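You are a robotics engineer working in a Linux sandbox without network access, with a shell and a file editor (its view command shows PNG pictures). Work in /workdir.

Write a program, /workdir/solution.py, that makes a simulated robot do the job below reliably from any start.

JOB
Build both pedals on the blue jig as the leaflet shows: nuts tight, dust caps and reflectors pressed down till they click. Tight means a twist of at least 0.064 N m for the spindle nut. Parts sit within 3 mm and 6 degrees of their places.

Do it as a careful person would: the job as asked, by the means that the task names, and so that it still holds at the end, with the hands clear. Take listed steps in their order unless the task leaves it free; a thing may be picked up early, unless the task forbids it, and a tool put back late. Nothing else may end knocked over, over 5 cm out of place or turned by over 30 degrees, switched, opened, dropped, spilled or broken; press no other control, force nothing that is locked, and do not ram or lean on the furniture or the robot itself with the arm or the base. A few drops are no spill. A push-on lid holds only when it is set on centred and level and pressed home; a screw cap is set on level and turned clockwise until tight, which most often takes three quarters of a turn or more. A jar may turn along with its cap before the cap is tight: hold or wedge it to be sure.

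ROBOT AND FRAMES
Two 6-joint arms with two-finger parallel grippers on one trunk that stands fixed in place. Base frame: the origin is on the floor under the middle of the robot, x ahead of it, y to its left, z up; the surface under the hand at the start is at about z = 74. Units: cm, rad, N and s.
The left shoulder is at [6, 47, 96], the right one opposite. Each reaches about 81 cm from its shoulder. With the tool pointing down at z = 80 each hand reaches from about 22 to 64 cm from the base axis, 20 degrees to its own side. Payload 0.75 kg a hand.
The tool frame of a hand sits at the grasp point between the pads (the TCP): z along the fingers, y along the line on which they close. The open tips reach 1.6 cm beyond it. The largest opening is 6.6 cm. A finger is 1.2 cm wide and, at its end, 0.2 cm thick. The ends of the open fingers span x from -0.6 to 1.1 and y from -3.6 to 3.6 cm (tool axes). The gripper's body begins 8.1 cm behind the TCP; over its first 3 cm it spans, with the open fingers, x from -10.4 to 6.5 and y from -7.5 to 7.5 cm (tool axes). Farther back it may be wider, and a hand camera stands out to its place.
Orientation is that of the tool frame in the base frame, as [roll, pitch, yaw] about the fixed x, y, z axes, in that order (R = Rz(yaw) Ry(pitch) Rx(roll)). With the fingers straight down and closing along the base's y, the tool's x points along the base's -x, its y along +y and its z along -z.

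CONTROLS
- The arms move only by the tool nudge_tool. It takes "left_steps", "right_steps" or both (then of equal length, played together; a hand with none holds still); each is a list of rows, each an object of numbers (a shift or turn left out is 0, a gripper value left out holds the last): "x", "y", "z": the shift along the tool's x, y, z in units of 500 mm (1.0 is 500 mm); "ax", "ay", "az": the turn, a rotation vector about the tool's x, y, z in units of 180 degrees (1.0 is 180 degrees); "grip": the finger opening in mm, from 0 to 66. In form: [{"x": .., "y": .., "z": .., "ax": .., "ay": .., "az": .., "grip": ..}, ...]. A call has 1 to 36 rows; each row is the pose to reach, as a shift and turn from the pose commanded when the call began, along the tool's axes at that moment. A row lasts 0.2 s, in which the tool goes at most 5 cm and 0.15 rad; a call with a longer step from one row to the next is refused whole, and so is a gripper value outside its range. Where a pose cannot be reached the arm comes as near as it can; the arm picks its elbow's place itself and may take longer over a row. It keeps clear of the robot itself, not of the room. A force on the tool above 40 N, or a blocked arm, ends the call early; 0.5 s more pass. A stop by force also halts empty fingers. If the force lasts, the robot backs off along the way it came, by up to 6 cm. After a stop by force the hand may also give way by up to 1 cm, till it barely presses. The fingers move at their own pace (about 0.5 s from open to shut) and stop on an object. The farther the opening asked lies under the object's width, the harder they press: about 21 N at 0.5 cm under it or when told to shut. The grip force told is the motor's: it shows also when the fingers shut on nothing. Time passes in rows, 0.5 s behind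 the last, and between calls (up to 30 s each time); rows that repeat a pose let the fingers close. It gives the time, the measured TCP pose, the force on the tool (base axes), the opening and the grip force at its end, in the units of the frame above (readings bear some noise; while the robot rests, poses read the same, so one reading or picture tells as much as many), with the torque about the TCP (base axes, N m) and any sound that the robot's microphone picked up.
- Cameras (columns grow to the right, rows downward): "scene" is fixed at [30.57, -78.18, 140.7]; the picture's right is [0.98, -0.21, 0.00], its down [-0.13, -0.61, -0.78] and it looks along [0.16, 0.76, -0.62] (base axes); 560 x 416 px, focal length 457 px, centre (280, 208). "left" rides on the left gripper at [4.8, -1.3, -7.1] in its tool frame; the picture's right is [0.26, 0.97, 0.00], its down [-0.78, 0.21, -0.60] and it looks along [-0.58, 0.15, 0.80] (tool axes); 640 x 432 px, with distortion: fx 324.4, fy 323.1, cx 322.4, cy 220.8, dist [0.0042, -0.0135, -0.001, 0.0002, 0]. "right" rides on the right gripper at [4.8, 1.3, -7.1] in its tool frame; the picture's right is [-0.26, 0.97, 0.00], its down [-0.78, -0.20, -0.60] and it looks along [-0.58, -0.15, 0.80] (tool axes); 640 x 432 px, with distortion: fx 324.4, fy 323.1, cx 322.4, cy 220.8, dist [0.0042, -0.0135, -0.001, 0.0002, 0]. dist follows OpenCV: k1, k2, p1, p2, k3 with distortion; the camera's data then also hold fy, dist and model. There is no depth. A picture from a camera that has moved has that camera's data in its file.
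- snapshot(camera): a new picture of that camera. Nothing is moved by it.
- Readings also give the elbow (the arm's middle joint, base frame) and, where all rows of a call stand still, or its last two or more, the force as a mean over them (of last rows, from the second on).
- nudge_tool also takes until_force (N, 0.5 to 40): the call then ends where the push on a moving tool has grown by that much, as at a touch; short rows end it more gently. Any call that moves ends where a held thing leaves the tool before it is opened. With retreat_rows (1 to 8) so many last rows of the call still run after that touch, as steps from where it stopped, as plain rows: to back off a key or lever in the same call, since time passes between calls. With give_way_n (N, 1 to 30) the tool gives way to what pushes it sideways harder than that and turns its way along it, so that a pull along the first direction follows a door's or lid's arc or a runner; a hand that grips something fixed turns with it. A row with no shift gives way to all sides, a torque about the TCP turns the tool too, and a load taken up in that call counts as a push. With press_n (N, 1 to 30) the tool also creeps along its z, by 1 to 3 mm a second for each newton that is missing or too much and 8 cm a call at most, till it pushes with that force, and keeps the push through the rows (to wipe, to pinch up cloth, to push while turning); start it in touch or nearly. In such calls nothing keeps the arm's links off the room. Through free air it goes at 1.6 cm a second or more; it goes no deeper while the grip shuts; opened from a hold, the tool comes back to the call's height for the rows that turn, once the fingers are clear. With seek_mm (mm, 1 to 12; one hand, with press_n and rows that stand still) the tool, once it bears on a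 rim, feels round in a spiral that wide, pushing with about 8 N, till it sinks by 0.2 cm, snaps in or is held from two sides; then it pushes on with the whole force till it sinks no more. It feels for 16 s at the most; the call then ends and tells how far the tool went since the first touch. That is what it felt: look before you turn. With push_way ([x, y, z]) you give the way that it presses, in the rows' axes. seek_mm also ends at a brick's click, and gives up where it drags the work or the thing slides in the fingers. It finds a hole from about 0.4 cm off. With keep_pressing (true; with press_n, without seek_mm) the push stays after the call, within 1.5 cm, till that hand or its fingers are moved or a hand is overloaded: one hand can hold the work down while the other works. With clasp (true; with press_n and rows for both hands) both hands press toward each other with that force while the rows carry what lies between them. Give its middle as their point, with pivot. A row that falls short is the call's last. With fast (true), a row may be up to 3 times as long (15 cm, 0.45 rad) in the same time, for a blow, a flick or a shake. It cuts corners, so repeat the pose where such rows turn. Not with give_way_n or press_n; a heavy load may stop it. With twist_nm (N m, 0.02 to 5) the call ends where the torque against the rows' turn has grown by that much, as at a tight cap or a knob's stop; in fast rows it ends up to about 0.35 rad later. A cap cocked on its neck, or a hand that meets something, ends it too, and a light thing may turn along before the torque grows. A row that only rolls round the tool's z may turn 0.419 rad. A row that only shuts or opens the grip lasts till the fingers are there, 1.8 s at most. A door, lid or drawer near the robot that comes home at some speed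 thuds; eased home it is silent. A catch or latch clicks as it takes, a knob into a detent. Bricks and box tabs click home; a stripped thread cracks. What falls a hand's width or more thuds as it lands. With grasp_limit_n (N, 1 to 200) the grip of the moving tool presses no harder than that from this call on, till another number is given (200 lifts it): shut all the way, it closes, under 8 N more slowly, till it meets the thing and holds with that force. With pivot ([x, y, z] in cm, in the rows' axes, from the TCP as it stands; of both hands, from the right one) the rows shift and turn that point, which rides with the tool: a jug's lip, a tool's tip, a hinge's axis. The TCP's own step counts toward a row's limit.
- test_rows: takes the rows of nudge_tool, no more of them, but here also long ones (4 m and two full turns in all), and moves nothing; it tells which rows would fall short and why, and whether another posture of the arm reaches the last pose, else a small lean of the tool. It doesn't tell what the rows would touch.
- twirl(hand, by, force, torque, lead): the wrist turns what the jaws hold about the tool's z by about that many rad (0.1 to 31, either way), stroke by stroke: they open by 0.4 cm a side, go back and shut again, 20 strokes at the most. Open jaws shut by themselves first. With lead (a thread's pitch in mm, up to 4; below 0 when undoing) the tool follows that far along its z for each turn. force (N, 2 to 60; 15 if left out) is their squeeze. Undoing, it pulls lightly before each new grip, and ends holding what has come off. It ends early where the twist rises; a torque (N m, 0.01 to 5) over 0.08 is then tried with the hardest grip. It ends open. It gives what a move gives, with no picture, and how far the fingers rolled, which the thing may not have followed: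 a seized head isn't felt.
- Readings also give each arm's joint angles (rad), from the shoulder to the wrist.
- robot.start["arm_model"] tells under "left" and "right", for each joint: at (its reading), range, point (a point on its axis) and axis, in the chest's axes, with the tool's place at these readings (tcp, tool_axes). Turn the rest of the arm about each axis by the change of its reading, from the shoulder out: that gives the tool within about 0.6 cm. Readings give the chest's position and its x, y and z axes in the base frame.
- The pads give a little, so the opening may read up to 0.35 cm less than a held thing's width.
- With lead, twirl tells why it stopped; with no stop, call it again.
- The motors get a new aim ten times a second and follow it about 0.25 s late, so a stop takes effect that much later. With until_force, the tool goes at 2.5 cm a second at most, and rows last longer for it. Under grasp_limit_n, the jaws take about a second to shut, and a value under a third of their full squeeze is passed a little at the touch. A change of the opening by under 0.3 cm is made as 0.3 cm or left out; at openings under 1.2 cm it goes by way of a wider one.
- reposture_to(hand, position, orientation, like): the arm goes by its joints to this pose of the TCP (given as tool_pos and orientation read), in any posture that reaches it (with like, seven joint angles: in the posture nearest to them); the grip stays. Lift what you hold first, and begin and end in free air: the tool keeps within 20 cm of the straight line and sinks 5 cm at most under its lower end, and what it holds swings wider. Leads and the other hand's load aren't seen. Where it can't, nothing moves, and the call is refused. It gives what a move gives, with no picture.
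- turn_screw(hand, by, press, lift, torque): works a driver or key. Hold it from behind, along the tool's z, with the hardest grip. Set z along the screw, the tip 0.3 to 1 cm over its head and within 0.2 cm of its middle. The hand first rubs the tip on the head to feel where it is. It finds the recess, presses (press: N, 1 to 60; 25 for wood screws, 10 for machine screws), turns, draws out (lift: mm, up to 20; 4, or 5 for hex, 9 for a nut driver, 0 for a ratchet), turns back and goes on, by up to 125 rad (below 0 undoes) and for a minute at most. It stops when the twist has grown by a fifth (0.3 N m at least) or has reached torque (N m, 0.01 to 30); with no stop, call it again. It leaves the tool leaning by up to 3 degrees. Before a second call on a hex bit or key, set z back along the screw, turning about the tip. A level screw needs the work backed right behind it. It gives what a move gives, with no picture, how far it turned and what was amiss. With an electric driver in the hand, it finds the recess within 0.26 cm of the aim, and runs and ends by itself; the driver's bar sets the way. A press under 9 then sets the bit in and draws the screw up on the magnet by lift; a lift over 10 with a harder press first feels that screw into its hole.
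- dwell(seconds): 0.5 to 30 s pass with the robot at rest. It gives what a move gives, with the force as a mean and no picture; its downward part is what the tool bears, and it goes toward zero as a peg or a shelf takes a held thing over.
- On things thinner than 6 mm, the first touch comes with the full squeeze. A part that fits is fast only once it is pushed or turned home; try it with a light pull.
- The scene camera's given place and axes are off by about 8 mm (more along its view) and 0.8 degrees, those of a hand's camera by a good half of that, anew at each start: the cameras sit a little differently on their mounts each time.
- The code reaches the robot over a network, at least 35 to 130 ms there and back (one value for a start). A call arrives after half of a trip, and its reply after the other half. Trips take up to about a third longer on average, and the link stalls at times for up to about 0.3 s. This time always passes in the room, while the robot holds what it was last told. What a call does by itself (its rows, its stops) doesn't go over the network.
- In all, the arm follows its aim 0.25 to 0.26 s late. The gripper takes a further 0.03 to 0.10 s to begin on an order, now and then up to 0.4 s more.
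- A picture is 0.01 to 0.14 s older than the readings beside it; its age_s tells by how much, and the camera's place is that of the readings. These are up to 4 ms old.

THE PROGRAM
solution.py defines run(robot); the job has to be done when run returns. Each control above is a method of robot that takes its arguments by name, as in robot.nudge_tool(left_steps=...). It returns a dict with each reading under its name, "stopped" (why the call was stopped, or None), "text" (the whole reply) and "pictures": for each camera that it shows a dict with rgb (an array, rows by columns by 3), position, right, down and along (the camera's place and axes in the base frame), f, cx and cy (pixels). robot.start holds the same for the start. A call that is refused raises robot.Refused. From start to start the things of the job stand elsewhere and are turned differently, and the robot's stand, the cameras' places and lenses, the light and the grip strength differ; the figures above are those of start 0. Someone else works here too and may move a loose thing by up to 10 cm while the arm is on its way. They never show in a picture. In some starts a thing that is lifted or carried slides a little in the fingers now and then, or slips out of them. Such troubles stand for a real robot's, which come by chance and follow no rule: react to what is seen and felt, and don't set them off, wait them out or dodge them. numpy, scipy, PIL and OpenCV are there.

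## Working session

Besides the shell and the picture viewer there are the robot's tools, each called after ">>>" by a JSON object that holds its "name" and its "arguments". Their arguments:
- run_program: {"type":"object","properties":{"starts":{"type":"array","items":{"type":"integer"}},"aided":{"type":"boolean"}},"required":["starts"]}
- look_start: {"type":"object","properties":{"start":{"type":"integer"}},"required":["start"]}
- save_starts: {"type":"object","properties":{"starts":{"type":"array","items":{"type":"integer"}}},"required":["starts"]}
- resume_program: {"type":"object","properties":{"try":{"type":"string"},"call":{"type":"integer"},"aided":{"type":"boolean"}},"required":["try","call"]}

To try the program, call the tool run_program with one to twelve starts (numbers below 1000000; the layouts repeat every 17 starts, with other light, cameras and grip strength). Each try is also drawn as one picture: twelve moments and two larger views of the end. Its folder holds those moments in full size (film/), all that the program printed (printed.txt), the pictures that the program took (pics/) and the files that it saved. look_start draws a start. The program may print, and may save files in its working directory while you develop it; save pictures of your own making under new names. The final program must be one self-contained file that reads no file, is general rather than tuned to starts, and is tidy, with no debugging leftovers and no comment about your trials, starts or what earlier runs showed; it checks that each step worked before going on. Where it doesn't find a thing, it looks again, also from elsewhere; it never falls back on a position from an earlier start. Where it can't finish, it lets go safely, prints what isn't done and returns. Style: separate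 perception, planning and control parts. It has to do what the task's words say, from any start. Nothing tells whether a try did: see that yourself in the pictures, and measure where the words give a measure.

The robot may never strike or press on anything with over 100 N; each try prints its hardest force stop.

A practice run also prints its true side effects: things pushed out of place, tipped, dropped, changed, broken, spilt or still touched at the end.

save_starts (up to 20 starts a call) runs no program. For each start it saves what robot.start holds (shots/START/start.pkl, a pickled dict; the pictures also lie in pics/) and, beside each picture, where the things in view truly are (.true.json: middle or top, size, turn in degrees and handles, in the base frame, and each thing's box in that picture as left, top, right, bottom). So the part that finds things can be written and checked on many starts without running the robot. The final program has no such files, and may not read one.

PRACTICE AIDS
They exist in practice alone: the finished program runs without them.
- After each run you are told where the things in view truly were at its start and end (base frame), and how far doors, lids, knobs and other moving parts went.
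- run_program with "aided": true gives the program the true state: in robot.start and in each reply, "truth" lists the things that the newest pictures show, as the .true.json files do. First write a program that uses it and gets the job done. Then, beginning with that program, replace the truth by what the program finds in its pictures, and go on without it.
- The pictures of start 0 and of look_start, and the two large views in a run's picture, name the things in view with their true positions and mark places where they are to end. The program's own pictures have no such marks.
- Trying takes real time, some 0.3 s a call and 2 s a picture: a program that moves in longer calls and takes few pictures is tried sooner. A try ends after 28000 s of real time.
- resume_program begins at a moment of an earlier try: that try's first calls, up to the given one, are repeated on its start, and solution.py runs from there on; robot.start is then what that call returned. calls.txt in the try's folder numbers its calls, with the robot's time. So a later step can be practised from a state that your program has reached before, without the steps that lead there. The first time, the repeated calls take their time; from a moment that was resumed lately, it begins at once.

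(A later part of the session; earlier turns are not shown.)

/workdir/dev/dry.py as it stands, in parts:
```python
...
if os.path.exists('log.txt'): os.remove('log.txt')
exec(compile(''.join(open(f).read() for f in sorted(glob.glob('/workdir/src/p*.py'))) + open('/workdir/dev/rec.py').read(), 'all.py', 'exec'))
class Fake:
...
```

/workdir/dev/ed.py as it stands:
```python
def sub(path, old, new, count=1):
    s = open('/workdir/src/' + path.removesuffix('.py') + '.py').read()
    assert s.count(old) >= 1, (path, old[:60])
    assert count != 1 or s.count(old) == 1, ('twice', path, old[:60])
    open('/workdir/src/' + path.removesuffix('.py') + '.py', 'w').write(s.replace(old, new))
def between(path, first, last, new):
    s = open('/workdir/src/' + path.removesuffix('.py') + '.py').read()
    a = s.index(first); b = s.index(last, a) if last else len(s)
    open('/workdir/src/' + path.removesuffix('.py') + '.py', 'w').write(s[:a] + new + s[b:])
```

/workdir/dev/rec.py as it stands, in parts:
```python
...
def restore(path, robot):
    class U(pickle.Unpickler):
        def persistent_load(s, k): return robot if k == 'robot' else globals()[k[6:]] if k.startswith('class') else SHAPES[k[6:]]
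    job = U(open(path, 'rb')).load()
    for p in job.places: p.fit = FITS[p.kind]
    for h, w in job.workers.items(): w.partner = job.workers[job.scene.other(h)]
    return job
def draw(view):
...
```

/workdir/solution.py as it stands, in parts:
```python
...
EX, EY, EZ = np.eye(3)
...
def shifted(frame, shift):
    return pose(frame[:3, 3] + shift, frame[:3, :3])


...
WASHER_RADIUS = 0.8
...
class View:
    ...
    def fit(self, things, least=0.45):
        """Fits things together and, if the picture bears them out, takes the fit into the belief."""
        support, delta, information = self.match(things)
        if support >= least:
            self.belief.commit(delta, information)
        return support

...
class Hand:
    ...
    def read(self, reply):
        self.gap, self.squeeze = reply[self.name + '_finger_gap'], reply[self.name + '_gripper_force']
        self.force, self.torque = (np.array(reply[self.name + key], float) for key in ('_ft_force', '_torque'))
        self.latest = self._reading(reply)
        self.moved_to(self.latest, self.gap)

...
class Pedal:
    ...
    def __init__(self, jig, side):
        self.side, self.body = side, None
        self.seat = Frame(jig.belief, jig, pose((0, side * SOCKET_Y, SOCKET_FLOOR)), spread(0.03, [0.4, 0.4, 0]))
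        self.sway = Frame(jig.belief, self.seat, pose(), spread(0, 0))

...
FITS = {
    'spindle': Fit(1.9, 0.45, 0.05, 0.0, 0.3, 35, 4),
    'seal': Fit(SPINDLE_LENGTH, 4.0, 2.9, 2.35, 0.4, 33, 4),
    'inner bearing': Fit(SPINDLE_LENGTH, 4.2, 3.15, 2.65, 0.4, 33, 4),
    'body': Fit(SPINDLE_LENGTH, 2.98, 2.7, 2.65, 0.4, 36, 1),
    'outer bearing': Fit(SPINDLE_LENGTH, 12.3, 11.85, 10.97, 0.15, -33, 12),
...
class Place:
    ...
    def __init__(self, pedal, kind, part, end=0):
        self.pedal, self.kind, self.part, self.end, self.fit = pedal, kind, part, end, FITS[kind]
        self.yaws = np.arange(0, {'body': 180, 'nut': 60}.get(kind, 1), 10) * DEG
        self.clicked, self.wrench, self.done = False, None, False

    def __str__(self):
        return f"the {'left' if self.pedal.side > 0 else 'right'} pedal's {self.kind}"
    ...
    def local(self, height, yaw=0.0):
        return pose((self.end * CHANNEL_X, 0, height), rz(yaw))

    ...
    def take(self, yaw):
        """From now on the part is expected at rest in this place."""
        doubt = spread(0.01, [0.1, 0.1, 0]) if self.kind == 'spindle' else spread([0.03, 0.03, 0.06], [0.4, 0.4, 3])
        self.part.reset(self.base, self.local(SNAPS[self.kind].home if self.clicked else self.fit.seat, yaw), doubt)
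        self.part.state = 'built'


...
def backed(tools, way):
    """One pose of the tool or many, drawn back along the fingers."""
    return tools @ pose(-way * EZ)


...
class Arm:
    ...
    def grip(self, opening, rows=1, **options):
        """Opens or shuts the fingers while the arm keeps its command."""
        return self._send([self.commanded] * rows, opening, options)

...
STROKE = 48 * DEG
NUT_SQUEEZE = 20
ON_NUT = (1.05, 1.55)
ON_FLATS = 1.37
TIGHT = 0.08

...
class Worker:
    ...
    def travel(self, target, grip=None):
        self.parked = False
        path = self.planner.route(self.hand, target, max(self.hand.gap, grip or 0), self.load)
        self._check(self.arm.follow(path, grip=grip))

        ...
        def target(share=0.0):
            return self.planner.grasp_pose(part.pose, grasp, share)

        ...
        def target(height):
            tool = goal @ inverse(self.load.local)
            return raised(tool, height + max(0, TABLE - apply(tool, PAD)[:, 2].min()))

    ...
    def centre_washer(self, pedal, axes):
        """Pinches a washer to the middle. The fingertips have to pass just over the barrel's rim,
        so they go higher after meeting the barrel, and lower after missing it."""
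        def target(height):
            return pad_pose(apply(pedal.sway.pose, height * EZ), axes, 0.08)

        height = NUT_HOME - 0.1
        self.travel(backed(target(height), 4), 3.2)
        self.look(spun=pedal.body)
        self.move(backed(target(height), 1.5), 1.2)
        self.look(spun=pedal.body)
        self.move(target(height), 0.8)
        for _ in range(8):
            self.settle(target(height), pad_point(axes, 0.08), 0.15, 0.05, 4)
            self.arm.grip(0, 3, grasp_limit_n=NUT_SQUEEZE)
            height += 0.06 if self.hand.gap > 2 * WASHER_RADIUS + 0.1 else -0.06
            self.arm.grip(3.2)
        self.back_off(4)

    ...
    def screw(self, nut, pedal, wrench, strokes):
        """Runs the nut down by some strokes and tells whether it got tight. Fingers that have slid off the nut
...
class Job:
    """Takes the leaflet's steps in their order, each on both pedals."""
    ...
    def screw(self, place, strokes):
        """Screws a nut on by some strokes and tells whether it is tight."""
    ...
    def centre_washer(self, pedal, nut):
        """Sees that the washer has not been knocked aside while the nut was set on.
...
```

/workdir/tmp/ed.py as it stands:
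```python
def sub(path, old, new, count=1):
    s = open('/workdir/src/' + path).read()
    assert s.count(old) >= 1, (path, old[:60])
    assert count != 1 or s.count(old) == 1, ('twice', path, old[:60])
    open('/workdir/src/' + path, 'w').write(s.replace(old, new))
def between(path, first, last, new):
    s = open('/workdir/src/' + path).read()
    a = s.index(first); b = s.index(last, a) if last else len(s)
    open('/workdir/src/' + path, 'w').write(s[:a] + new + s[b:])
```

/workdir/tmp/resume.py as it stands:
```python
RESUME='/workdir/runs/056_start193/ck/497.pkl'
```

```bash
cd /workdir; cat src/p8_arm.py; cat src/p2_things.py; cat dev/kn.py; cat dev/res.sh
```

```text
# ======================================================================================
# Control: moving one soft arm
# ======================================================================================

class Arm:
    """Moves a hand. Every joint trails its command by its sag and friction, so the command leads it by that much."""

    STIFFNESS = np.array([60.0, 260.0, 285.0, 77.0, 120.0, 10.0])

    def __init__(self, robot, hand):
        self.robot, self.hand, self.kinematics = robot, hand, hand.kinematics
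        self.command = hand.read_pose
        self.heading = np.zeros(6)
        self.learned = {-1: np.zeros(6), 1: np.zeros(6)}
        self.reply, self.clicks = {}, 0

    def _band(self, q, heading):
        """The lead at which each joint starts to move in its heading; for a heading of 0, its sag."""
        _, points, lines = self.kinematics.forward(q)
        centres = np.array([points[2] / 2, (points[2] + points[3]) / 2, points[3] + 8 * self.kinematics.sign * lines[5]])
        shoulder = np.sum(np.cross(centres, -EZ) @ lines[1]) * 0.088
        elbow = np.sum(np.cross(centres[1:] - points[2], -EZ) @ lines[2]) * 0.088
        sag = np.array([0, -2.4 - 2.25 * shoulder, -1.6 * elbow, 0, -3.5, 0]) / 1000
        friction = np.array([3, 6.5 + abs(shoulder), 6, 0.5, 0.7, 1]) / 1000
        ahead, back = (1 + heading) / 2, (1 - heading) / 2
        return sag + heading * friction + ahead * self.learned[1] + back * self.learned[-1]

    def _send(self, commands, grip, options):
        """Plays joint commands as rows; tells whether the call ran to its end."""
        poses = [self.command]
        for q in commands:
            last, target = poses[-1], shifted(self.kinematics.forward(q)[0], self.hand.shoulder)
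            count = max(1, math.ceil(steps_between(last, target, 4.8, 0.145)))
            poses += [blend(last, target, (k + 1) / count) for k in range(count)]
        for first in range(1, len(poses), 36):
            rows = []
            for target in poses[first:first + 36]:
                local = inverse(self.command) @ target
                values = np.concatenate([local[:3, 3] / 50, turn_vector(local[:3, :3]) / math.pi])
                rows.append(dict(zip(('x', 'y', 'z', 'ax', 'ay', 'az'), map(float, values))))
                if grip is not None:
                    rows[-1]['grip'] = float(np.clip(10 * grip, 0, 66))
            self._take(self.robot.nudge_tool(**{self.hand.name + '_steps': rows}, **options), target)
            if self.reply['stopped'] or any('out of reach' in key for key in self.reply):
                self._take_up_command()
                return False
        return True

    def _take(self, reply, command):
        self.reply, self.command = reply, command
        self.clicks += any(word in str(reply.get('heard')) for word in ('snap', 'click'))
        self.hand.read(reply)

    def _take_up_command(self):
        """After a call that ended early the command is unknown, so it is set anew where the arm stands."""
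        self.heading, self.command = np.zeros(6), self.hand.latest
        q = self.hand.joints + self._band(self.hand.joints, self.heading)
        target = shifted(self.kinematics.forward(q)[0], self.hand.shoulder)
        with contextlib.suppress(self.robot.Refused):
            self._take(self.robot.reposture_to(
                hand=self.hand.name, position=target[:3, 3].tolist(), like=np.insert(q, 2, 0.0).tolist(),
                orientation=Rotation.from_matrix(target[:3, :3]).as_euler('xyz').tolist()), target)

    def follow(self, path, grip=None, rest=1, free=True, **options):
        """Takes the joints through a path of readings; in free air it learns from where they end."""
        start = previous = self.hand.joints
        commands = []
        for q in path:
            self.heading = np.where(np.abs(q - previous) > 2e-4, np.sign(q - previous), self.heading)
            commands.append(q + self._band(q, self.heading))
            previous = q
        done = self._send(commands + commands[-1:] * rest, grip, options)
        if done and free:
            miss = np.clip(previous - self.hand.joints, -0.01, 0.01) * ((self.hand.joints - start) * self.heading > 0.01)
            for way in (-1, 1):
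                self.learned[way] += np.where(self.heading == way, miss * [0.1, 0.3, 0.1, 0.03, 0.05, 0.03], 0)
        return done

    @property
    def commanded(self):
        return self.kinematics.solve(shifted(self.command, -self.hand.shoulder))

    def move(self, target, step=2.5, **options):
        return self.follow(straight(self.hand, self.hand.tool.pose, target, step), **options)

    def grip(self, opening, rows=1, **options):
        """Opens or shuts the fingers while the arm keeps its command."""
        return self._send([self.commanded] * rows, opening, options)

    def wait(self):
        self._take(self.robot.dwell(seconds=0.5), self.command)

    def edge(self, point, across, down=0.0):
        """One small step of a point of the tool, on top of the command. Waist and wrist take it across,
        since they have little friction; the whole arm takes it down."""
        q, command = self.hand.joints, self.commanded
        jacobian, shares = self.kinematics.jacobian(q, point), np.array([1, 0, 0.15, 0.4, 1, 0])
        columns = jacobian[:2] * shares
        step = columns.T @ np.linalg.solve(columns @ columns.T + np.eye(2), across) * shares
        if down:
            sink = np.linalg.solve(jacobian.T @ jacobian + 0.002 * np.eye(6), -down * jacobian[2])
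            self.heading = np.sign(sink)
            slack = (self._band(q, self.heading) - (command - q))[1] * self.heading[1]
            step += sink + np.eye(6)[1] * max(slack - 0.004, 0) * self.heading[1]
        return self._send([command + step], None, {})

    def push(self, tool, point, way, forces):
        """With the tool about at a pose, pushes a point of it one way with each of some forces in turn."""
        q = self.hand.joints_for(tool)
        torques = way @ self.kinematics.jacobian(q, point)[:3] / 100
        self.heading = np.sign(torques)
        return self._send([q + self._band(q, self.heading) + torques * force / self.STIFFNESS for force in forces], None, {})


TABLE = 74.0
TRAY_HEIGHT = 1.4
JIG_TOP = 3.1
SOCKET_Y = 6.8
SOCKET_FLOOR = 1.2
PEG_HEIGHT = 0.9
SPINDLE_LENGTH = 12.6
SHOULDER_RADIUS = 0.88
HALF_FLAT = 31.5 * DEG
FRAME_TOP = 8.31
CHANNEL_X = 4.3
REFLECTOR_LENGTH = 6.2
WASHER_RADIUS = 0.8
NUT_HOME = 11.67
NUT_PITCH = 0.125
CAP_HEIGHT = 2.0
FINGER_TIP = 1.6

# Where the left tray holds its parts, from the middle of its row of rings; the right one mirrors it.
TRAY_PLACES = {'spindle': (15.2, -8.7, 0), 'seal': (0, -8.7, PEG_HEIGHT), 'inner bearing': (0, -2.9, PEG_HEIGHT),
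               'outer bearing': (0, 2.9, PEG_HEIGHT), 'washer': (0, 8.7, PEG_HEIGHT), 'nut': (7.2, -8.7, PEG_HEIGHT),
               'reflector 1': (7.2, 3.1, 0), 'reflector 2': (7.2, 8.9, 0)}


def tray_shape(side):
    solids = [box((-3.47, 19.42), (-12.34 * side, 12.56 * side), (-TRAY_HEIGHT, 0), 'wood'),
              cylinder(1.7, (0, 0.37), 'white', (15.26, 4.32 * side)),
              cylinder(0.5, (0, 2.4), 'white', (15.26, 4.32 * side), 8)]
    for name, (x, y, z) in TRAY_PLACES.items():
        y *= side
        if z:
            solids.append(cylinder(0.6, (0, z - 0.01), 'steel', (x, y), 8))
        else:
            half_x, half_y, top = (1.3, 1.4, 1.5) if name == 'spindle' else (1.1, 0.7, 1.4)
            solids.append(box((x - half_x, x + half_x), (y - half_y, y + half_y), (0, top), 'wood'))
    return Shape(solids, outlined=2)


def jig_shape():
    """The plate, the block, its sockets and screws, and last the place of its lettering."""
    solids = [box(3.59, 10.81, (0, 0.5), 'plate'), box(1.83, 9.2, (0.5, JIG_TOP), 'jig')]
    for end in (-1, 1):
        solids.append(box(0.77, (end * SOCKET_Y - 0.89, end * SOCKET_Y + 0.89), (1, JIG_TOP + 0.003), 'socket'))
        solids += [cylinder(0.44, (0.1, 0.56), 'screw', (x, end * 10.01), 12) for x in (-2.81, 2.81)]
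    return Shape(solids + [box(0.8, 3.6, (1, JIG_TOP + 0.003), 'jig')], outlined=len(solids))


def leaflet_shape():
    """The leaning card, from the middle of its foot."""
    corners = [(x + back, y, z) for x, z in ((0, 0), (15, 26)) for y in (-21.2, 21.2) for back in (0, 0.4)]
    return Shape([(np.array(corners, float), 'white')])


def body_shape():
    """The pedal body, with its barrel along z and its channels at the ends of x.
    The barrel is a little short, so that the bearing in its bore shows."""
    solids = [cylinder(1.28, (0, 1.55), 'green'), cylinder((1.28, 0.91), (1.55, 2.6), 'green'),
              cylinder(0.91, (2.6, 6.4), 'green'), cylinder((0.91, 1.03), (6.4, 7.25), 'green'),
              cylinder(1.03, (7.25, 8.7), 'green'), cylinder(0.87, (8.3, 8.703), 'bore')]
    for end in (-1, 1):
        for x, y, z in (((1.03, 4), 0.99, (7.48, FRAME_TOP)), ((1.03, 4), 0.99, (0.69, 1.47)),
                        ((0.9, 3.5), 0.28, (4.11, 4.87)), ((3.45, 4), 0.99, (1.47, 7.48)),
                        ((4, 4.75), 0.75, (1.45, 2)), ((4, 4.75), (0.75, 0.99), (1.45, FRAME_TOP)),
                        ((4, 4.75), (-0.75, -0.99), (1.45, FRAME_TOP)), ((4.6, 4.75), (0.56, 0.75), (2, FRAME_TOP)),
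                        ((4.6, 4.75), (-0.56, -0.75), (2, FRAME_TOP))):
            solids.append(box(end * np.array(x), y, z, 'green'))
    return Shape(solids)


def finger_shape(side):
    """One finger in the tool's axes, with the gap shut; its wedge gives edges and its root only hides."""
    wedge = [(x, y, FINGER_TIP) for x in (-0.17, 0.82) for y in (0, 0.18)]
    wedge += [(-1.79, 0.44, -3), (-1.79, 2.18, -3), (1.32, 0.44, -3), (1.74, 2.18, -3)]
    root = [(-1.6, 0.42, -2.4), (1.6, 0.42, -2.4), (-1.6, 2.0, -2.4), (1.7, 2.1, -2.4), (2.6, 0.5, -3.2),
            (2.7, 2.9, -3.2), (0, 3.4, -4), (2.7, 0.8, -8), (2.7, 3.6, -8), (-3.4, 0.8, -8), (-3.4, 3.6, -8)]
    return Shape([(np.array(points) * [1, side, 1], 'finger') for points in (wedge, root)], outlined=1)


def spindle_shape():
    """The spindle, foot down. Its shoulder is round, with a flat toward each end of x."""
    arcs = [(*rz(angle)[:2, 0] * end * SHOULDER_RADIUS, z)
            for angle in np.linspace(HALF_FLAT, math.pi - HALF_FLAT, 9) for end in (1, -1) for z in (1.2, 2.05)]
    return Shape([cylinder(0.69, (0, 1.2), 'shiny'), (np.array(arcs), 'nut'), cylinder(1.05, (2.05, 2.35), 'shiny'),
                  cylinder(0.59, (2.35, 3.3), 'shiny'), cylinder((0.59, 0.36), (3.3, 10), 'shiny'),
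                  cylinder(0.36, (10, 11.4), 'shiny'), cylinder(0.36, (11.4, SPINDLE_LENGTH), 'steel')])


SHAPES = {
    'spindle': spindle_shape(),
    'seal': ring_shape(0.3, 0.6, (1.08, 'black')),
    'inner bearing': ring_shape(0.5, 0.6, (1.07, 'steel'), (0.93, 'blue'), (0.73, 'steel')),
    'outer bearing': ring_shape(0.5, 0.39, (0.81, 'steel'), (0.67, 'red'), (0.52, 'steel')),
    'washer': ring_shape(0.2, 0.4, (WASHER_RADIUS, 'brass')),
    'nut': ring_shape(0.6, 0.43, (0.74, 'nut'), sides=6),
    'cap': Shape([cylinder(1.29, (0, 1.62), 'black'), cylinder((1.29, 1.09), (1.62, CAP_HEIGHT), 'black'),
                  cylinder(1.03, (-0.003, 1.8), 'hollow')], outlined=2, bore='blind'),
    'reflector': Shape([box(0.21, 0.64, (0, 5.6), 'orange'), box(0.22, 0.66, (5.6, REFLECTOR_LENGTH), 'black')]),
    'body': body_shape()}

# The least turn about z, in degrees, after which a part looks the same; the others are round.
PERIODS = {'spindle': 180, 'nut': 60, 'reflector': 180, 'body': 180}

# How a part rests steadily on a level top, and how else it may land there.
UPRIGHT, INVERTED, LYING, LYING_TURNED = np.eye(3), ry(math.pi), ry(90 * DEG), ry(90 * DEG) @ rz(90 * DEG)
RESTS = {kind: [UPRIGHT] for kind in SHAPES} | {'spindle': [ry(93.7 * DEG), UPRIGHT], 'reflector': [LYING],
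                                                'cap': [UPRIGHT, INVERTED, LYING]}
LANDINGS = {kind: [LYING] for kind in SHAPES} | {'spindle': [], 'reflector': [LYING_TURNED, UPRIGHT], 'cap': [],
                                                 'body': [ry(1 * DEG) @ LYING_TURNED, LYING, INVERTED]}


def resting(shape, axes, spot):
    """The pose in which a shape with some axes has its middle over a spot and touches the spot's level."""
    middle = axes @ shape.middle
    return pose(spot - [middle[0], middle[1], (shape.points @ axes[2]).min()], axes)


def flipped(shape, place):
    """The pose of a shape that is turned end for end about its middle."""
    axes = place[:3, :3]
    pivot = EZ if abs(axes[2, 2]) < 0.1 else axes[:, np.argmax(np.abs(axes[2, :2]))]
    return pose(apply(place, shape.middle), turn(math.pi * pivot) @ axes) @ pose(-shape.middle)

def prepare(job):
    def insert(self, place, goal):
        def target(height, lead=0):
            upright, held = place.pose(height, yaw), self.load.grasp.point
            axes = (upright @ inverse(self.load.local))[:3, :3]
            return pose(apply(upright, held) + lead - axes @ apply(self.load.local, held), axes)
        fit, yaw = place.fit, place.yaw_of(goal)
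        self.travel(target(fit.entry + 1.6)); self.look(spun=place.pedal.body)
        top = apply(place.pedal.sway.pose, 12 * EZ)
        for d, s in ((15, [0.7, 1, -0.45]), (18, [0.5, 1, -0.5]), (22, [0.3, 1, -0.6]), (26, [0.3, 1, -0.8])):
            try: self.partner.travel(self.planner.vantage(top, d, np.array(s), [self.partner.hand])[1], 6.6); break
            except Mishap: pass
        def snap(tag):
            v = self.partner.look(spun=place.pedal.body); say('SNAP', tag, v.number, v.pixels(top).round())
        parked = self.partner.parked
        def feel(rise=0):
            self.partner.parked = True; r = self._feel(place, rise); self.partner.parked = False; return r
        snap('start')
        for k in range(CYCLES):
            want = 0.22 * rz(k * 2.4 + math.pi)[:, 0]
            self.move(target(fit.entry + 0.9, want), 0.6); 
            self.move(target(fit.entry + 0.4, want), 0.6, free=False, rest=0)
            lead = want - 0.7 * (feel()[0] - want)
            self._sink(place, lambda h: target(h, lead), fit.entry + 0.4)
            beside, height, _ = feel(); snap('down%d' % k)
            if height < 12.5: say('ENTERED'); 
            self.partner.parked = True; caught = self._caught(place, lambda h: target(h, lead)); self.partner.parked = False; snap('up%d' % k)
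            if caught: break
        raise Halt
    Worker.insert = insert
CYCLES = 8
#!/bin/bash
# res.sh RUN CALL [files]: build a solution that resumes from a checkpoint
d=$(ls -d /workdir/runs/$1* | tail -1); [ -f $d/ck/$2.pkl ] || echo "NO CHECKPOINT"; echo "RESUME='$d/ck/$2.pkl'" > /workdir/tmp/resume.py; shift; shift; /workdir/mk.sh /workdir/tmp/resume.py "$@"
```

```bash
cd /workdir; grep -n "def washer_offset" -A30 src/*.py | cut -d- -f3- ; d=$(ls -d runs/056_start193*); ls $d/ck; awk '/^#497 /{f=1} f{print}' $d/log.txt | grep -v "look\|track" | cut -c1-150 | head -150
```

```text
src/p6_scene.py:99:    def washer_offset(self, top, nut):
        """How far a washer lies beside the point where its top belongs, by the brass that shows around the nut."""
        span = np.arange(-1.5, 1.51, 0.04)
        offsets = np.stack(np.meshgrid(span, span, [0.0], indexing='ij'), -1)[:, :, 0]
        votes = 2.0 * (self.coloured('wood') | self.coloured('orange')) - 1
        votes[grown(self.silhouette(nut.shape.solids, nut.pose), 1)] = 0
        radii = np.linalg.norm(offsets, axis=2)
        votes = cv2.remap(votes, self.pixels(top + offsets).astype(np.float32), None, cv2.INTER_LINEAR)
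        scores = cv2.filter2D(votes, -1, 1.0 * (radii < WASHER_RADIUS), borderType=cv2.BORDER_CONSTANT) - 20 * radii
        return offsets[np.unravel_index(np.argmax(scores), scores.shape)]

    def shading_errors(self, spindle, rolls):
        """How badly each roll of a spindle explains the light across its shoulder: even on the flats, smooth elsewhere."""
        eye, across = apply(inverse(spindle.pose), self.camera.position), np.linspace(-0.93, 0.93, 60)
        angles = math.atan2(eye[1], eye[0]) + np.arcsin(across)
        points = np.array([[SHOULDER_RADIUS * rz(angle)[:, 0] + z * EZ for angle in angles] for z in np.linspace(1.4, 1.75, 12)])
        pixels = self.pixels(apply(spindle.pose, points)).astype(np.float32)
        light, errors = cv2.remap(self.features, pixels, None, cv2.INTER_LINEAR).mean(0), []
        for roll in rolls:
            flats = [np.clip(0.5 + (np.cos(angles - roll) * end - math.cos(HALF_FLAT)) / 0.05, 0, 1) for end in (1, -1)]
            terms = np.column_stack([*flats, np.vander(across, 5) * (1 - sum(flats))[:, None]])
            errors.append(np.sum((light - terms @ np.linalg.lstsq(terms, light, rcond=1e-4)[0]) ** 2))
        return np.log(np.array(errors) + 1e-4)


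class Hunt:
    """Searches the evidence of some views for the poses of a part, within some way of a point, that agree with it best."""

    def __init__(self, scene, part, views, near, within):
        self.shape, self.ways, self.rng = part.shape, RESTS[part.name] + LANDINGS[part.name], np.random.default_rng(0)
        self.maps = [(view, view.recall(scene.things).camera.pose, view.evidence(part.name)) for view in views]

src/pa_job.py:279:        def washer_offset():
            view = self.view_of(pedal.body.centre, 20, spun=pedal.body)
            return view.washer_offset(apply(pedal.sway.pose, NUT_HOME * EZ), nut)

        if np.linalg.norm(offset := washer_offset()) > 0.16:
            along = math.atan2(offset[1], offset[0]) + math.pi / 2
            _, hand, axes = self.planner.fingertips(nut, apply(pedal.sway.pose, NUT_HOME * EZ), 0.02, 3.2,
                                                    costs=lambda azimuth: (wrap(azimuth - along, math.pi) / 0.2) ** 2)
            self.use(hand).centre_washer(pedal, turn(2.5 * DEG * np.cross(EZ, unit(offset))) @ axes)
            if np.linalg.norm(washer_offset()) > 0.16:
                raise Mishap('the washer is off centre')

    def tighten(self, place):
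        """Screws a nut on by a turn, centres the washer while that is still loose, and screws the nut tight."""
        if not place.wrench:
            self.screw(place, 6)
        self.attempt(self.centre_washer, place.pedal, place.part)
        if not self.screw(place, 70):
            raise Mishap('the nut does not get tight')
        with contextlib.suppress(Mishap):
            self.view_of(place.pedal.body.centre, 20, hands=[place.wrench.hand], spun=place.pedal.body)

    def press(self, place):
        """Presses a cap or a reflector home. One that stays silent may be home already, or not there at all."""
        part, pedal = place.part, place.pedal
        if place.end:
            self.make_way([pedal], 2 * math.pi, lambda: self.planner.pressing(place)[0], 4)
        _, hand, axes = self.planner.pressing(place)
        try:
            place.clicked = any(self.use(hand).press(part, pedal, axes) for _ in range(2))
        except Mishap:
1064.pkl
132.pkl
1328.pkl
1419.pkl
1509.pkl
1561.pkl
1624.pkl
1678.pkl
1767.pkl
188.pkl
225.pkl
268.pkl
27.pkl
304.pkl
357.pkl
399.pkl
432.pkl
466.pkl
497.pkl
60.pkl
94.pkl
#497 confirms True washer ['washe 0.82/45'] presence 0.89
#497 == BUILD the left pedal's nut t=749 cpu=216
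#497 plan 0.5 left final pt [0.  0.  0.3] skew 0 way 0 az 53 lean -33 at [41.4 20.3 77.5] -> az -70 lean -33 at [53.3  8.7 88.7]
#498 INSPECT left
#500 plan 0.5 left final pt [0.  0.  0.3] skew 0 way 0 az 53 lean -33 at [41.4 20.4 77.5] -> az -70 lean -33 at [53.3  8.7 88.7]
#500 PICK left
#508   settled [-0.67  1.23 -0.51] F [-0.7  0.8  1.2]
#514   settled [-0.1   0.14  0.44] F [-0.6  1.7  1.1]
#515   grip 0 gap 1.2 N 32.1 Fz 0.6 tz -0.04
#517 plan 0.4 left final pt [0.  0.  0.3] skew 0 way 0 az 52 lean -33 at [41.4 20.1 80.4] -> az -20 lean -31 at [52.8  8.3 88.8]
#517 INSERT left
#523  feel [-1.68 -0.89] h 13.02 up 0.00 F [-4.6  5.  -0.6]
#524  sunk to 12.64 F [-1.7  1.3  5.8]
#525  feel [-1.66 -0.5 ] h 12.61 up 0.00 F [-1.7  1.3  5.8]
#527  feel [-0.06 -0.77] h 13.38 up 0.05 F [ 1.9 -2.5 -1.6]
#529  sunk to 12.47 F [-0.2 -0.1  3.8]
#530  feel [-0.36 -0.62] h 12.42 up 0.02 F [-0.2 -0.1  3.8]
#532  feel [-0.38 -0.59] h 12.43 up 0.58 F [ 3.7 -3.2 -3.1]
#534   grip 2.3 gap 2.31 N 0.1 Fz 1.0 tz 0.01
#536 confirms True nut ['nut 0.70/55'] presence 0.97
#536 SCREW left
#545   settled [ 0.84  0.02 -0.48] F [ 1.1 -1.3  0.9]
#546   grip 0 gap 1.26 N 20.0 Fz -0.2 tz -0.06
#546   twist 0.000 gap 1.26 Fz -0.2 z 89.92
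#547   twist 0.000 gap 1.23 Fz 1.1 z 89.40
#547  stroke free from 48 n 1
#548   grip 2.3 gap 2.34 N 0.0 Fz 0.1 tz 0.0
#550   settled [0.38 0.4  0.81] F [-4.4  4.1 -0.6]
#551   grip 0 gap 1.26 N 18.2 Fz 0.3 tz 0.0
#551   twist 0.000 gap 1.26 Fz 0.3 z 90.14
#552   twist 0.000 gap 1.23 Fz 1.1 z 89.64
#552  stroke free from 48 n 2
#553   grip 2.3 gap 2.34 N 0.1 Fz 1.2 tz 0.02
#554   settled [ 1.04 -0.85  0.23] F [-3.   3.2  0.3]
#555   grip 0 gap 1.23 N 18.6 Fz 0.3 tz 0.02
#555   twist 0.000 gap 1.23 Fz 0.3 z 90.09
#556   twist 0.000 gap 1.23 Fz 0.2 z 89.57
#556  stroke free from 48 n 3
#557   grip 2.3 gap 2.34 N 0.0 Fz 0.5 tz 0.0
#562   settled [-0.93  0.33 -1.91] F [ 4.1 -3.7 -1.6]
#563   grip 0 gap 1.26 N 18.4 Fz -0.4 tz -0.02
#563   twist 0.000 gap 1.26 Fz -0.4 z 89.89
#564   twist 0.000 gap 1.26 Fz 0.0 z 89.35
#564  stroke free from 48 n 4
#565   grip 2.3 gap 2.34 N 0.2 Fz 0.1 tz 0.01
#567   settled [ 0.44 -1.02  0.76] F [-3.4  4.9  0.4]
#568   grip 0 gap 1.23 N 18.3 Fz 0.2 tz -0.02
#568   twist 0.000 gap 1.23 Fz 0.2 z 90.09
#569   twist 0.000 gap 1.23 Fz -0.1 z 89.59
#569  stroke free from 48 n 5
#570   grip 2.3 gap 2.34 N 0.1 Fz 0.7 tz 0.03
#572   settled [-0.11 -0.99  0.41] F [-2.5  3.3  0.2]
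#573   grip 0 gap 1.23 N 19.5 Fz -0.1 tz 0.02
#573   twist 0.000 gap 1.23 Fz -0.1 z 90.05
#574   twist -0.030 gap 1.23 Fz 0.5 z 89.54
#574  stroke free from 48 n 6
#575   grip 2.3 gap 2.34 N 0.0 Fz -0.1 tz -0.03
#578 washer [0.38 0.02]
#578 CENTRE_WASHER left
#587   settled [-0.75 -0.71  0.82] F [ 1.9 -1.  -1.7]
#588   grip 0 gap 1.23 N 17.4 Fz -0.6 tz 0.05
#589   grip 3.2 gap 3.24 N 0.1 Fz -0.5 tz -0.02
#590   settled [-0.69 -0.19  0.4 ] F [-2.5  1.5 -0.3]
#591   grip 0 gap 1.23 N 17.0 Fz 3.9 tz -0.08
#592   grip 3.2 gap 3.24 N 0.0 Fz 0.7 tz -0.04
#595   settled [-0.25 -0.54  0.36] F [-1.3  0.1  0.8]
#596   grip 0 gap 1.98 N 18.7 Fz 2.9 tz -0.02
#597   grip 3.2 gap 3.18 N 0.0 Fz 0.1 tz -0.01
#601   settled [ 0.42  0.25 -0.12] F [ 6.8 -4.5 -2. ]
#602   grip 0 gap 1.68 N 17.4 Fz -3.6 tz 0.04
#603   grip 3.2 gap 3.18 N 0.1 Fz -1.8 tz -0.08
#606   settled [-0.95  0.19 -0.05] F [-5.   4.  -0.5]
#607   grip 0 gap 1.74 N 18.1 Fz 1.4 tz 0.09
#608   grip 3.2 gap 3.24 N 0.0 Fz 0.5 tz 0.03
#611   settled [0.33 1.09 0.38] F [-0.4 -0.5 -0.9]
#612   grip 0 gap 1.23 N 18.5 Fz 0.2 tz -0.06
#613   grip 3.2 gap 3.24 N 0.2 Fz -0.5 tz -0.04
#617   settled [ 0.59  0.58 -0.4 ] F [ 2.5 -0.6  0.8]
#618   grip 0 gap 0.0 N 25.6 Fz 2.0 tz -0.08
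#619   grip 3.2 gap 3.21 N 0.0 Fz 0.3 tz -0.06
#619   settled [-0.02  0.55 -0.05] F [ 0.2 -0.1  0.3]
#620   grip 0 gap 0.0 N 18.3 Fz 1.9 tz 0.03
#621   grip 3.2 gap 3.21 N 0.0 Fz 0.3 tz -0.08
#624 washer [0.46 0.06]
#624 MISHAP the washer is off centre
#624 PRINT Mishap: the washer is off centre.
#626 washer [0.46 0.06]
#626 CENTRE_WASHER left
#632   settled [ 0.33 -0.64  0.23] F [-5.8  4.4  0.1]
#633   grip 0 gap 1.23 N 17.8 Fz 0.5 tz 0.02
#634   grip 3.2 gap 3.24 N 0.1 Fz 0.5 tz -0.02
#638   settled [-1.45  0.58 -3.32] F [ 2.2 -1.  -2.2]
#639   grip 0 gap 2.07 N 19.5 Fz -4.6 tz 0.11
#640   grip 3.2 gap 3.15 N 0.1 Fz -1.0 tz -0.07
#644   settled [ 0.45 -0.66  2.99] F [ 0.3 -0.4  1.2]
#645   grip 0 gap 1.23 N 17.9 Fz 0.8 tz 0.03
#646   grip 3.2 gap 3.24 N 0.0 Fz 0.5 tz -0.02
#650   settled [-1.43 -3.24  1.33] F [-3.5  0.6  1.2]
#651   grip 0 gap 1.23 N 17.3 Fz 4.1 tz -0.02
#652   grip 3.2 gap 3.18 N 0.1 Fz 3.8 tz 0.03
#656   settled [-0.01 -1.79  1.59] F [ 0.2 -2.1  7.1]
#657   grip 0 gap 1.23 N 18.5 Fz 7.2 tz 0.02
#658   grip 3.2 gap 3.18 N 0.1 Fz 7.5 tz -0.03
#662   settled [ 0.58 -0.76  1.66] F [ 1.  -2.8 11.4]
#663   grip 0 gap 1.23 N 19.2 Fz 11.7 tz -0.04
#664   grip 3.2 gap 3.18 N 0.1 Fz 7.9 tz 0.02
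#668   settled [ 0.76 -2.26  1.85] F [ 0.4 -1.4 13.9]
#669   grip 0 gap 1.23 N 18.0 Fz 12.4 tz 0.02
#670   grip 3.2 gap 3.18 N 0.1 Fz 12.8 tz -0.02
#672   settled [-0.79 -2.36  3.06] F [-4.1  2.   4.7]
#673   grip 0 gap 1.23 N 18.0 Fz 4.1 tz 0.02
#674   grip 3.2 gap 3.21 N 0.0 Fz 4.0 tz -0.05
#677 washer [ 0.58 -0.02]
#677 MISHAP the washer is off centre
#677 PRINT Mishap: the washer is off centre.
#679 washer [ 0.58 -0.02]
#679 CENTRE_WASHER left
#685   settled [ 1.1 -0.6  0.4] F [-0.2  0.1 -0.1]
#686   grip 0 gap 1.23 N 17.6 Fz 0.1 tz 0.09
#687   grip 3.2 gap 3.24 N 0.0 Fz -0.9 tz 0.07
#691   settled [-2.1   0.22 -2.69] F [ 2.3 -1.3 -2.3]
#692   grip 0 gap 2.1 N 18.3 Fz -3.1 tz 0.02
#693   grip 3.2 gap 3.21 N 0.0 Fz -1.4 tz 0.02
#694   settled [0.16 0.4  0.02] F [ 4.5 -2.  -1.4]
#695   grip 0 gap 1.23 N 19.5 Fz 0.3 tz 0.0
#696   grip 3.2 gap 3.24 N 0.1 Fz -1.4 tz -0.02
#700   settled [-0.12 -0.87 -0.86] F [ 2.2 -0.6  1.9]
#701   grip 0 gap 2.1 N 19.4 Fz 0.4 tz -0.04
#702   grip 3.2 gap 3.21 N 0.1 Fz 0.5 tz -0.04
#706   settled [ 1.1  -0.47  1.12] F [ 1.4 -1.2 -0.4]
#707   grip 0 gap 1.74 N 17.5 Fz 3.9 tz 0.01
#708   grip 3.2 gap 3.24 N 0.0 Fz 1.0 tz 0.08
#712   settled [ 0.02  0.04 -1.15] F [ 7.4 -5.2 -1.5]
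#713   grip 0 gap 1.23 N 19.0 Fz 0.2 tz -0.05
#714   grip 3.2 gap 3.24 N 0.2 Fz -1.2 tz 0.09
#717   settled [1.26 0.27 0.  ] F [ 1.8 -1.   1.8]
#718   grip 0 gap 2.1 N 19.4 Fz 2.3 tz -0.03
#719   grip 3.2 gap 3.21 N 0.1 Fz 0.3 tz 0.05
#723   settled [ 1.65 -0.04  0.63] F [ 5.6 -2.8 -0.6]
#724   grip 0 gap 1.23 N 18.0 Fz -0.4 tz -0.08
#725   grip 3.2 gap 3.24 N 0.2 Fz -1.6 tz -0.03
#728 washer [ 0.54 -0.02]
#728 MISHAP the washer is off centre
#728 PRINT Mishap: the washer is off centre.
#730 washer [ 0.5  -0.02]
#730 CENTRE_WASHER left
#735   settled [ 0.27 -0.23  0.09] F [-5.   2.7  0.1]
#736   grip 0 gap 1.23 N 17.5 Fz 3.4 tz -0.05
#737   grip 3.2 gap 3.24 N 0.0 Fz 0.7 tz 0.04
#741   settled [-2.22 -0.09 -0.67] F [ 2.9 -1.2 -1.5]
```

```bash
cd /workdir/dev; python - <<'EOF'
from ed import *
sub('p6_scene', "        self.side, self.body = side, None\n", "        self.side, self.body, self.places = side, None, []\n")
sub('p7_plan', "        self.clicked, self.wrench, self.done = False, None, False\n", "        self.clicked, self.wrench, self.done = False, None, False\n        pedal.places.append(self)\n")
sub('p7_plan', '''        """From now on the part is expected at rest in this place."""
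''', '''        """From now on the part is expected at rest in this place, and the rings under it as settled in theirs."""
        for under in self.pedal.places:
            if under.done and under.kind in ('body', 'outer bearing'):
                under.part.local = shifted(under.part.local, min(under.fit.seat + 0.06 - under.part.local[2, 3], 0) * EZ)
''')
sub('p7_plan', "and the rings under it as settled in theirs", "and the parts under it as settled in theirs")
sub('p9_skills', "NUT_SQUEEZE = 20\n", "NUT_SQUEEZE = 20\nROUND_WASHER = 4.2\nON_BARREL = 2.0\n")
sub('p9_skills', "self.travel(backed(target(height), 4), 3.2)", "self.travel(backed(target(height), 4), ROUND_WASHER)")
sub('p9_skills', '''            self.arm.grip(0, 3, grasp_limit_n=NUT_SQUEEZE)
            height += 0.06 if self.hand.gap > 2 * WASHER_RADIUS + 0.1 else -0.06
            self.arm.grip(3.2)
''', '''            self.arm.grip(0, 3, grasp_limit_n=200)
            height += 0.06 if self.hand.gap > ON_BARREL else -0.06
            self.arm.grip(ROUND_WASHER)
''')
sub('pa_job', "NUT_HOME * EZ), 0.02, 3.2,", "NUT_HOME * EZ), 0.02, ROUND_WASHER,")
EOF
cd ..; python - <<'EOF'
s=open('dev/rec.py').read()
s=s.replace("    for p in job.places: p.fit = FITS[p.kind]\n","    for p in job.places: p.fit = FITS[p.kind]\n    for pd in job.scene.pedals.values(): pd.places = [p for p in job.places if p.pedal is pd]\n")
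open('dev/rec.py','w').write(s)
EOF
cat > dev/cw.py <<'EOF'
def prepare(job):
    def tighten(self, place):
        self.screw(place, 6)
        for _ in range(2):
            try: self.centre_washer(place.pedal, place.part); break
            except Mishap: pass
        raise Halt
    Job.tighten = tighten
EOF
dev/res.sh 056_start193 497 dev/cw.py; python -c "import ast;ast.parse(open('solution.py').read())"
```

```text
(no output)
```

>>> {"name": "resume_program", "arguments": {"try": "056_start193", "call": 497}}

```text
start 193: the program ran to its end; ended at 874 s after 80 calls; force stops 0; side effects: none; picture: runs/059_start193/film.png
truly, at the start (base frame, cm): pedal spindle middle [50.3, 19.9, 81.7], turned -97.0 degrees; dust seal middle [35.2, 21.7, 76.4], turned -97.0 degrees; inner bearing middle [36.0, 27.5, 76.5], turned -97.0 degrees; pedal body middle [69.4, 21.3, 78.4], turned 95.0 degrees; outer bearing middle [36.7, 33.2, 76.5], turned -97.0 degrees; spindle washer middle [37.4, 39.0, 76.4], turned -97.0 degrees; pedal spindle middle [52.2, -17.3, 81.7], turned -72.0 degrees; dust seal middle [37.7, -21.9, 76.4], turned -72.0 degrees; inner bearing middle [39.5, -27.5, 76.5], turned -72.0 degrees; pedal body middle [56.8, -23.3, 79.8], turned 32.0 degrees; outer bearing middle [41.2, -33.0, 76.5], turned -72.0 degrees; spindle washer middle [43.0, -38.5, 76.4], turned -72.0 degrees; spindle nut middle [42.4, 20.8, 76.6], turned -97.0 degrees; dust cap middle [45.4, 3.5, 75.0], turned -179.0 degrees; pedal reflector middle [43.8, 32.5, 78.5], turned -97.0 degrees; pedal reflector middle [44.5, 38.3, 78.5], turned -97.0 degrees
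truly, at the end (base frame, cm): pedal spindle middle [54.0, 7.8, 81.5], turned -94.0 degrees; pedal body middle [54.1, 7.8, 82.2], turned 62.0 degrees; outer bearing middle [54.0, 7.8, 86.4], turned 111.0 degrees; spindle washer middle [54.0, 7.8, 86.7], turned -180.0 degrees; pedal body middle [54.0, -5.8, 82.2], turned 86.0 degrees; spindle nut middle [54.0, 7.8, 87.8], turned -154.0 degrees; dust cap middle [45.4, 3.5, 75.0], turned -179.0 degrees; pedal reflector middle [43.8, 32.5, 78.5], turned -97.0 degrees; pedal reflector middle [44.5, 38.3, 78.5], turned -97.0 degrees; spindle nut middle [44.6, -19.7, 76.6], turned -72.0 degrees; dust cap middle [51.5, -10.6, 75.4], turned 53.0 degrees; pedal reflector middle [48.2, -31.0, 78.5], turned -72.0 degrees; pedal reflector middle [49.9, -36.5, 78.5], turned -72.0 degrees; pedal parts board middle [44.2, 29.5, 76.2], turned -97.0 degrees; pedal parts board middle [48.0, -27.9, 76.2], turned -72.0 degrees
Not done: the left pedal's nut, the right pedal's nut, the left pedal's cap, the right ped
```

```bash
cd /workdir; grep -v "look\|track\|twist\|stroke" runs/059_start193/log.txt | cut -c1-150 | head -80; diff <(awk '/^#497 /{f=1} f{print}' runs/056_start193/log.txt | head -40) <(head -40 runs/059_start193/log.txt) | head -30
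```

```text
#498 == BUILD the left pedal's nut t=753 cpu=1
#498 plan 0.5 left final pt [0.  0.  0.3] skew 0 way 0 az 53 lean -33 at [41.4 20.3 77.5] -> az -70 lean -33 at [53.3  8.7 88.7]
#498 INSPECT left
#500 plan 0.5 left final pt [0.  0.  0.3] skew 0 way 0 az 53 lean -33 at [41.4 20.4 77.5] -> az -70 lean -33 at [53.3  8.7 88.7]
#500 PICK left
#507   settled [-0.27  0.13  0.47] F [-0.1  0.7  1.5]
#514   settled [1.41 0.3  0.64] F [ 0.4 -0.8 -3.1]
#515   grip 0 gap 1.2 N 32.9 Fz 0.0 tz -0.07
#517 plan 0.3 left final pt [0.  0.  0.3] skew 0 way 0 az 52 lean -33 at [41.5 20.3 80.4] -> az -20 lean -32 at [52.9  8.2 88.8]
#517 INSERT left
#523  feel [-1.1 -1.9] h 13.25 up -0.00 F [-1.6  2.4  1.1]
#524  sunk to 12.60 F [-2.   3.1  6.2]
#525  feel [-2.44 -0.7 ] h 12.56 up 0.01 F [-2.   3.1  6.2]
#528  feel [-0.69  0.77] h 13.28 up 0.06 F [ 4.1 -5.  -1.2]
#530  sunk to 12.62 F [ 0.3 -0.4  5.2]
#531  feel [0.55 1.67] h 12.58 up 0.01 F [ 0.3 -0.4  5.2]
#534  feel [ 0.18 -0.54] h 12.43 up 0.58 F [ 0.6 -1.5 -4.4]
#536   grip 2.3 gap 2.31 N 0.1 Fz 1.2 tz -0.01
#538 confirms True nut ['nut 0.74/62'] presence 0.97
#538 SCREW left
#543   settled [-1.17 -0.74 -0.96] F [-3.5  3.5  0.9]
#544   grip 0 gap 1.23 N 18.8 Fz 0.3 tz 0.01
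#546   grip 2.3 gap 2.34 N 0.0 Fz -0.2 tz -0.01
#547   settled [ 0.79 -0.19 -0.04] F [-3.7  3.4  0.8]
#548   grip 0 gap 1.23 N 17.6 Fz 1.0 tz -0.01
#550   grip 2.3 gap 2.34 N 0.1 Fz 0.0 tz -0.05
#552   settled [1.32 0.31 0.6 ] F [-3.7  4.2 -0.3]
#553   grip 0 gap 1.23 N 17.8 Fz -0.3 tz -0.05
#555   grip 2.3 gap 2.34 N 0.1 Fz 0.3 tz 0.02
#557   settled [ 1.1  -0.49 -0.01] F [-3.3  2.9  0.4]
#558   grip 0 gap 1.26 N 17.4 Fz -0.1 tz 0.0
#560   grip 2.3 gap 2.34 N 0.0 Fz 0.7 tz 0.02
#562   settled [-0.93 -0.71 -0.39] F [-4.2  4.7 -0.5]
#563   grip 0 gap 1.23 N 17.5 Fz 0.4 tz 0.02
#565   grip 2.3 gap 2.34 N 0.0 Fz 0.0 tz -0.04
#568   settled [ 0.91  0.1  -0.49] F [-0.6  0.6  1.4]
#569   grip 0 gap 1.23 N 17.7 Fz 0.1 tz 0.0
#573   grip 2.3 gap 2.34 N 0.1 Fz 0.5 tz 0.01
#576 washer [-0.02  0.06]
#576 END t=869 cpu=19
#577 PRINT Not done: the left pedal's nut, the right pedal's nut, the left pedal's cap, the right pedal's cap, the left pedal's reflector, the left pe
1,5c1,2
< #497   track body 0.83/270 body built [53.7 -5.7 82.2] tilt 0 yaw 86
< #497   look right jig 0.91/488 tray 0.92/82 tray 0.85/106
< #497 confirms True washer ['washe 0.82/45'] presence 0.89
< #497 == BUILD the left pedal's nut t=749 cpu=216
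< #497 plan 0.5 left final pt [0.  0.  0.3] skew 0 way 0 az 53 lean -33 at [41.4 20.3 77.5] -> az -70 lean -33 at [53.3  8.7 88.7]
---
> #498 == BUILD the left pedal's nut t=753 cpu=1
> #498 plan 0.5 left final pt [0.  0.  0.3] skew 0 way 0 az 53 lean -33 at [41.4 20.3 77.5] -> az -70 lean -33 at [53.3  8.7 88.7]
7,8c4,5
< #500   look left jig 0.78/141 tray 0.98/169
< #500   track nut 0.65/51 nut free [41.9 21.  76.6] tilt 0 yaw 24
---
> #500   look left jig 0.81/143 tray 0.98/169
> #500   track nut 0.66/51 nut free [41.9 21.  76.6] tilt 0 yaw 24
11,12c8,9
< #502   look left jig 0.83/58 tray 0.98/171
< #502   track nut 0.70/60 nut free [41.9 21.  76.6] tilt 0 yaw 24
---
> #502   look left jig 0.87/61 tray 0.98/170
> #502   track nut 0.69/61 nut free [41.9 21.  76.6] tilt 0 yaw 24
14,22c11,19
< #504   track nut 0.75/67 nut free [41.9 21.  76.6] tilt 0 yaw 23
< #508   settled [-0.67  1.23 -0.51] F [-0.7  0.8  1.2]
< #509   look left tray 0.98/153
< #509   track nut 0.73/75 nut free [41.9 21.  76.6] tilt 1 yaw 24
< #514   settled [-0.1   0.14  0.44] F [-0.6  1.7  1.1]
< #515   grip 0 gap 1.2 N 32.1 Fz 0.6 tz -0.04
< #517   track nut 0.91/72 (array([0.07, 0.01, 1.54]), array([160.9 ,  41.55,  44.58]))
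< #517   look left jig 0.77/37 tray 0.97/114
```

```bash
cd /workdir; for f in runs/05[0-6]_start*/log.txt; do awk -v f=$f '/ washer \[/{ if(c){print f, s, "->", $0; c=0}; last=$0} /CENTRE_WASHER/{c=1; s=last" :"} c&&/grip 0 gap/{s=s" "$5}' $f; done | sed 's/runs.//; s/.log.txt//; s/#[0-9]* washer//g' | cut -c1-140 | head -50
```

```text
050_start155  [-0.14  0.1 ] : 1.39 1.93 1.93 1.25 1.93 1.41 1.25 1.93 ->  [0.02 0.06]
050_start157  [-0.34  0.06] : 1.68 1.94 1.94 1.94 1.42 1.62 1.54 1.91 ->  [-0.22  0.06]
050_start157  [-0.22  0.02] : 1.65 1.91 1.91 1.91 1.42 1.91 1.42 1.42 ->  [0.02 0.02]
050_start159  [0.26 0.34] : 1.25 1.24 1.24 2.03 1.94 1.94 1.24 1.24 ->  [0.18 0.3 ]
050_start159  [0.18 0.3 ] : 1.24 1.58 1.93 1.9 1.91 1.24 1.91 1.24 ->  [0.22 0.3 ]
050_start159  [0.22 0.3 ] : 1.24 1.94 1.24 1.91 1.24 1.96 1.24 1.93 ->  [0.18 0.26]
050_start159  [0.18 0.26] : 1.24 1.96 1.24 1.93 1.24 1.91 1.24 1.91 ->  [0.18 0.26]
050_start159  [0.18 0.26] : 1.24 1.94 1.24 1.91 1.24 1.93 1.24 1.93 ->  [0.18 0.26]
050_start159  [0.18 0.26] : 1.24 1.93 1.24 1.91 1.91 1.24 1.93 1.24 ->  [0.18 0.26]
050_start160  [ 0.14 -0.34] : 0.0 0.0 2.02 1.49 1.99 1.25 1.99 1.49 ->  [ 0.14 -0.3 ]
050_start160  [ 0.14 -0.3 ] : 1.25 1.73 0.0 0.0 1.99 1.25 1.2 1.99 ->  [ 0.06 -0.22]
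050_start160  [ 0.06 -0.22] : 1.22 1.92 1.39 1.92 1.39 1.92 1.39 1.92 ->  [ 0.02 -0.02]
050_start162  [0.02 0.26] : 1.77 1.45 1.91 1.25 1.39 1.94 1.91 1.39 ->  [ 0.06 -0.02]
050_start165  [-0.3   0.02] : 1.4 1.4 1.93 1.6 1.54 1.93 1.41 1.91 ->  [0.02 0.06]
055_start189  [0.18 0.14] : 1.91 1.24 1.6 1.93 1.6 1.91 1.24 1.91 ->  [0.14 0.14]
055_start189  [0.22 0.1 ] : 1.39 1.24 1.99 1.39 1.99 1.53 1.91 1.93 ->  [-0.02  0.06]
056_start191  [-0.1  -0.14] : 1.38 1.38 1.92 1.38 1.38 1.92 1.38 1.38 ->  [ 0.06 -0.06]
056_start192  [ 0.14 -0.18] : 1.43 1.91 1.43 1.93 1.24 2.0 1.24 2.0 ->  [-0.02 -0.02]
056_start193  [0.38 0.02] : 1.23 1.23 1.98 1.68 1.74 1.23 0.0 0.0 ->  [0.46 0.06]
056_start193  [0.46 0.06] : 1.23 2.07 1.23 1.23 1.23 1.23 1.23 1.23 ->  [ 0.58 -0.02]
056_start193  [ 0.58 -0.02] : 1.23 2.1 1.23 2.1 1.74 1.23 2.1 1.23 ->  [ 0.54 -0.02]
056_start193  [ 0.5  -0.02] : 1.23 1.23 2.1 1.26 2.1 1.23 2.1 1.23 ->  [ 0.5  -0.02]
056_start193  [ 0.5  -0.02] : 1.23 1.23 1.23 1.23 1.23 1.23 1.23 1.23 ->  [0.58 0.02]
056_start193  [ 0.58 -0.02] : 1.23 1.23 1.23 1.23 1.23 1.23 1.23 1.23 ->  [ 0.62 -0.02]
056_start200  [ 0.14 -0.18] : 1.5 1.92 1.92 1.38 1.92 1.41 1.92 1.41 ->  [-0.02 -0.1 ]
```

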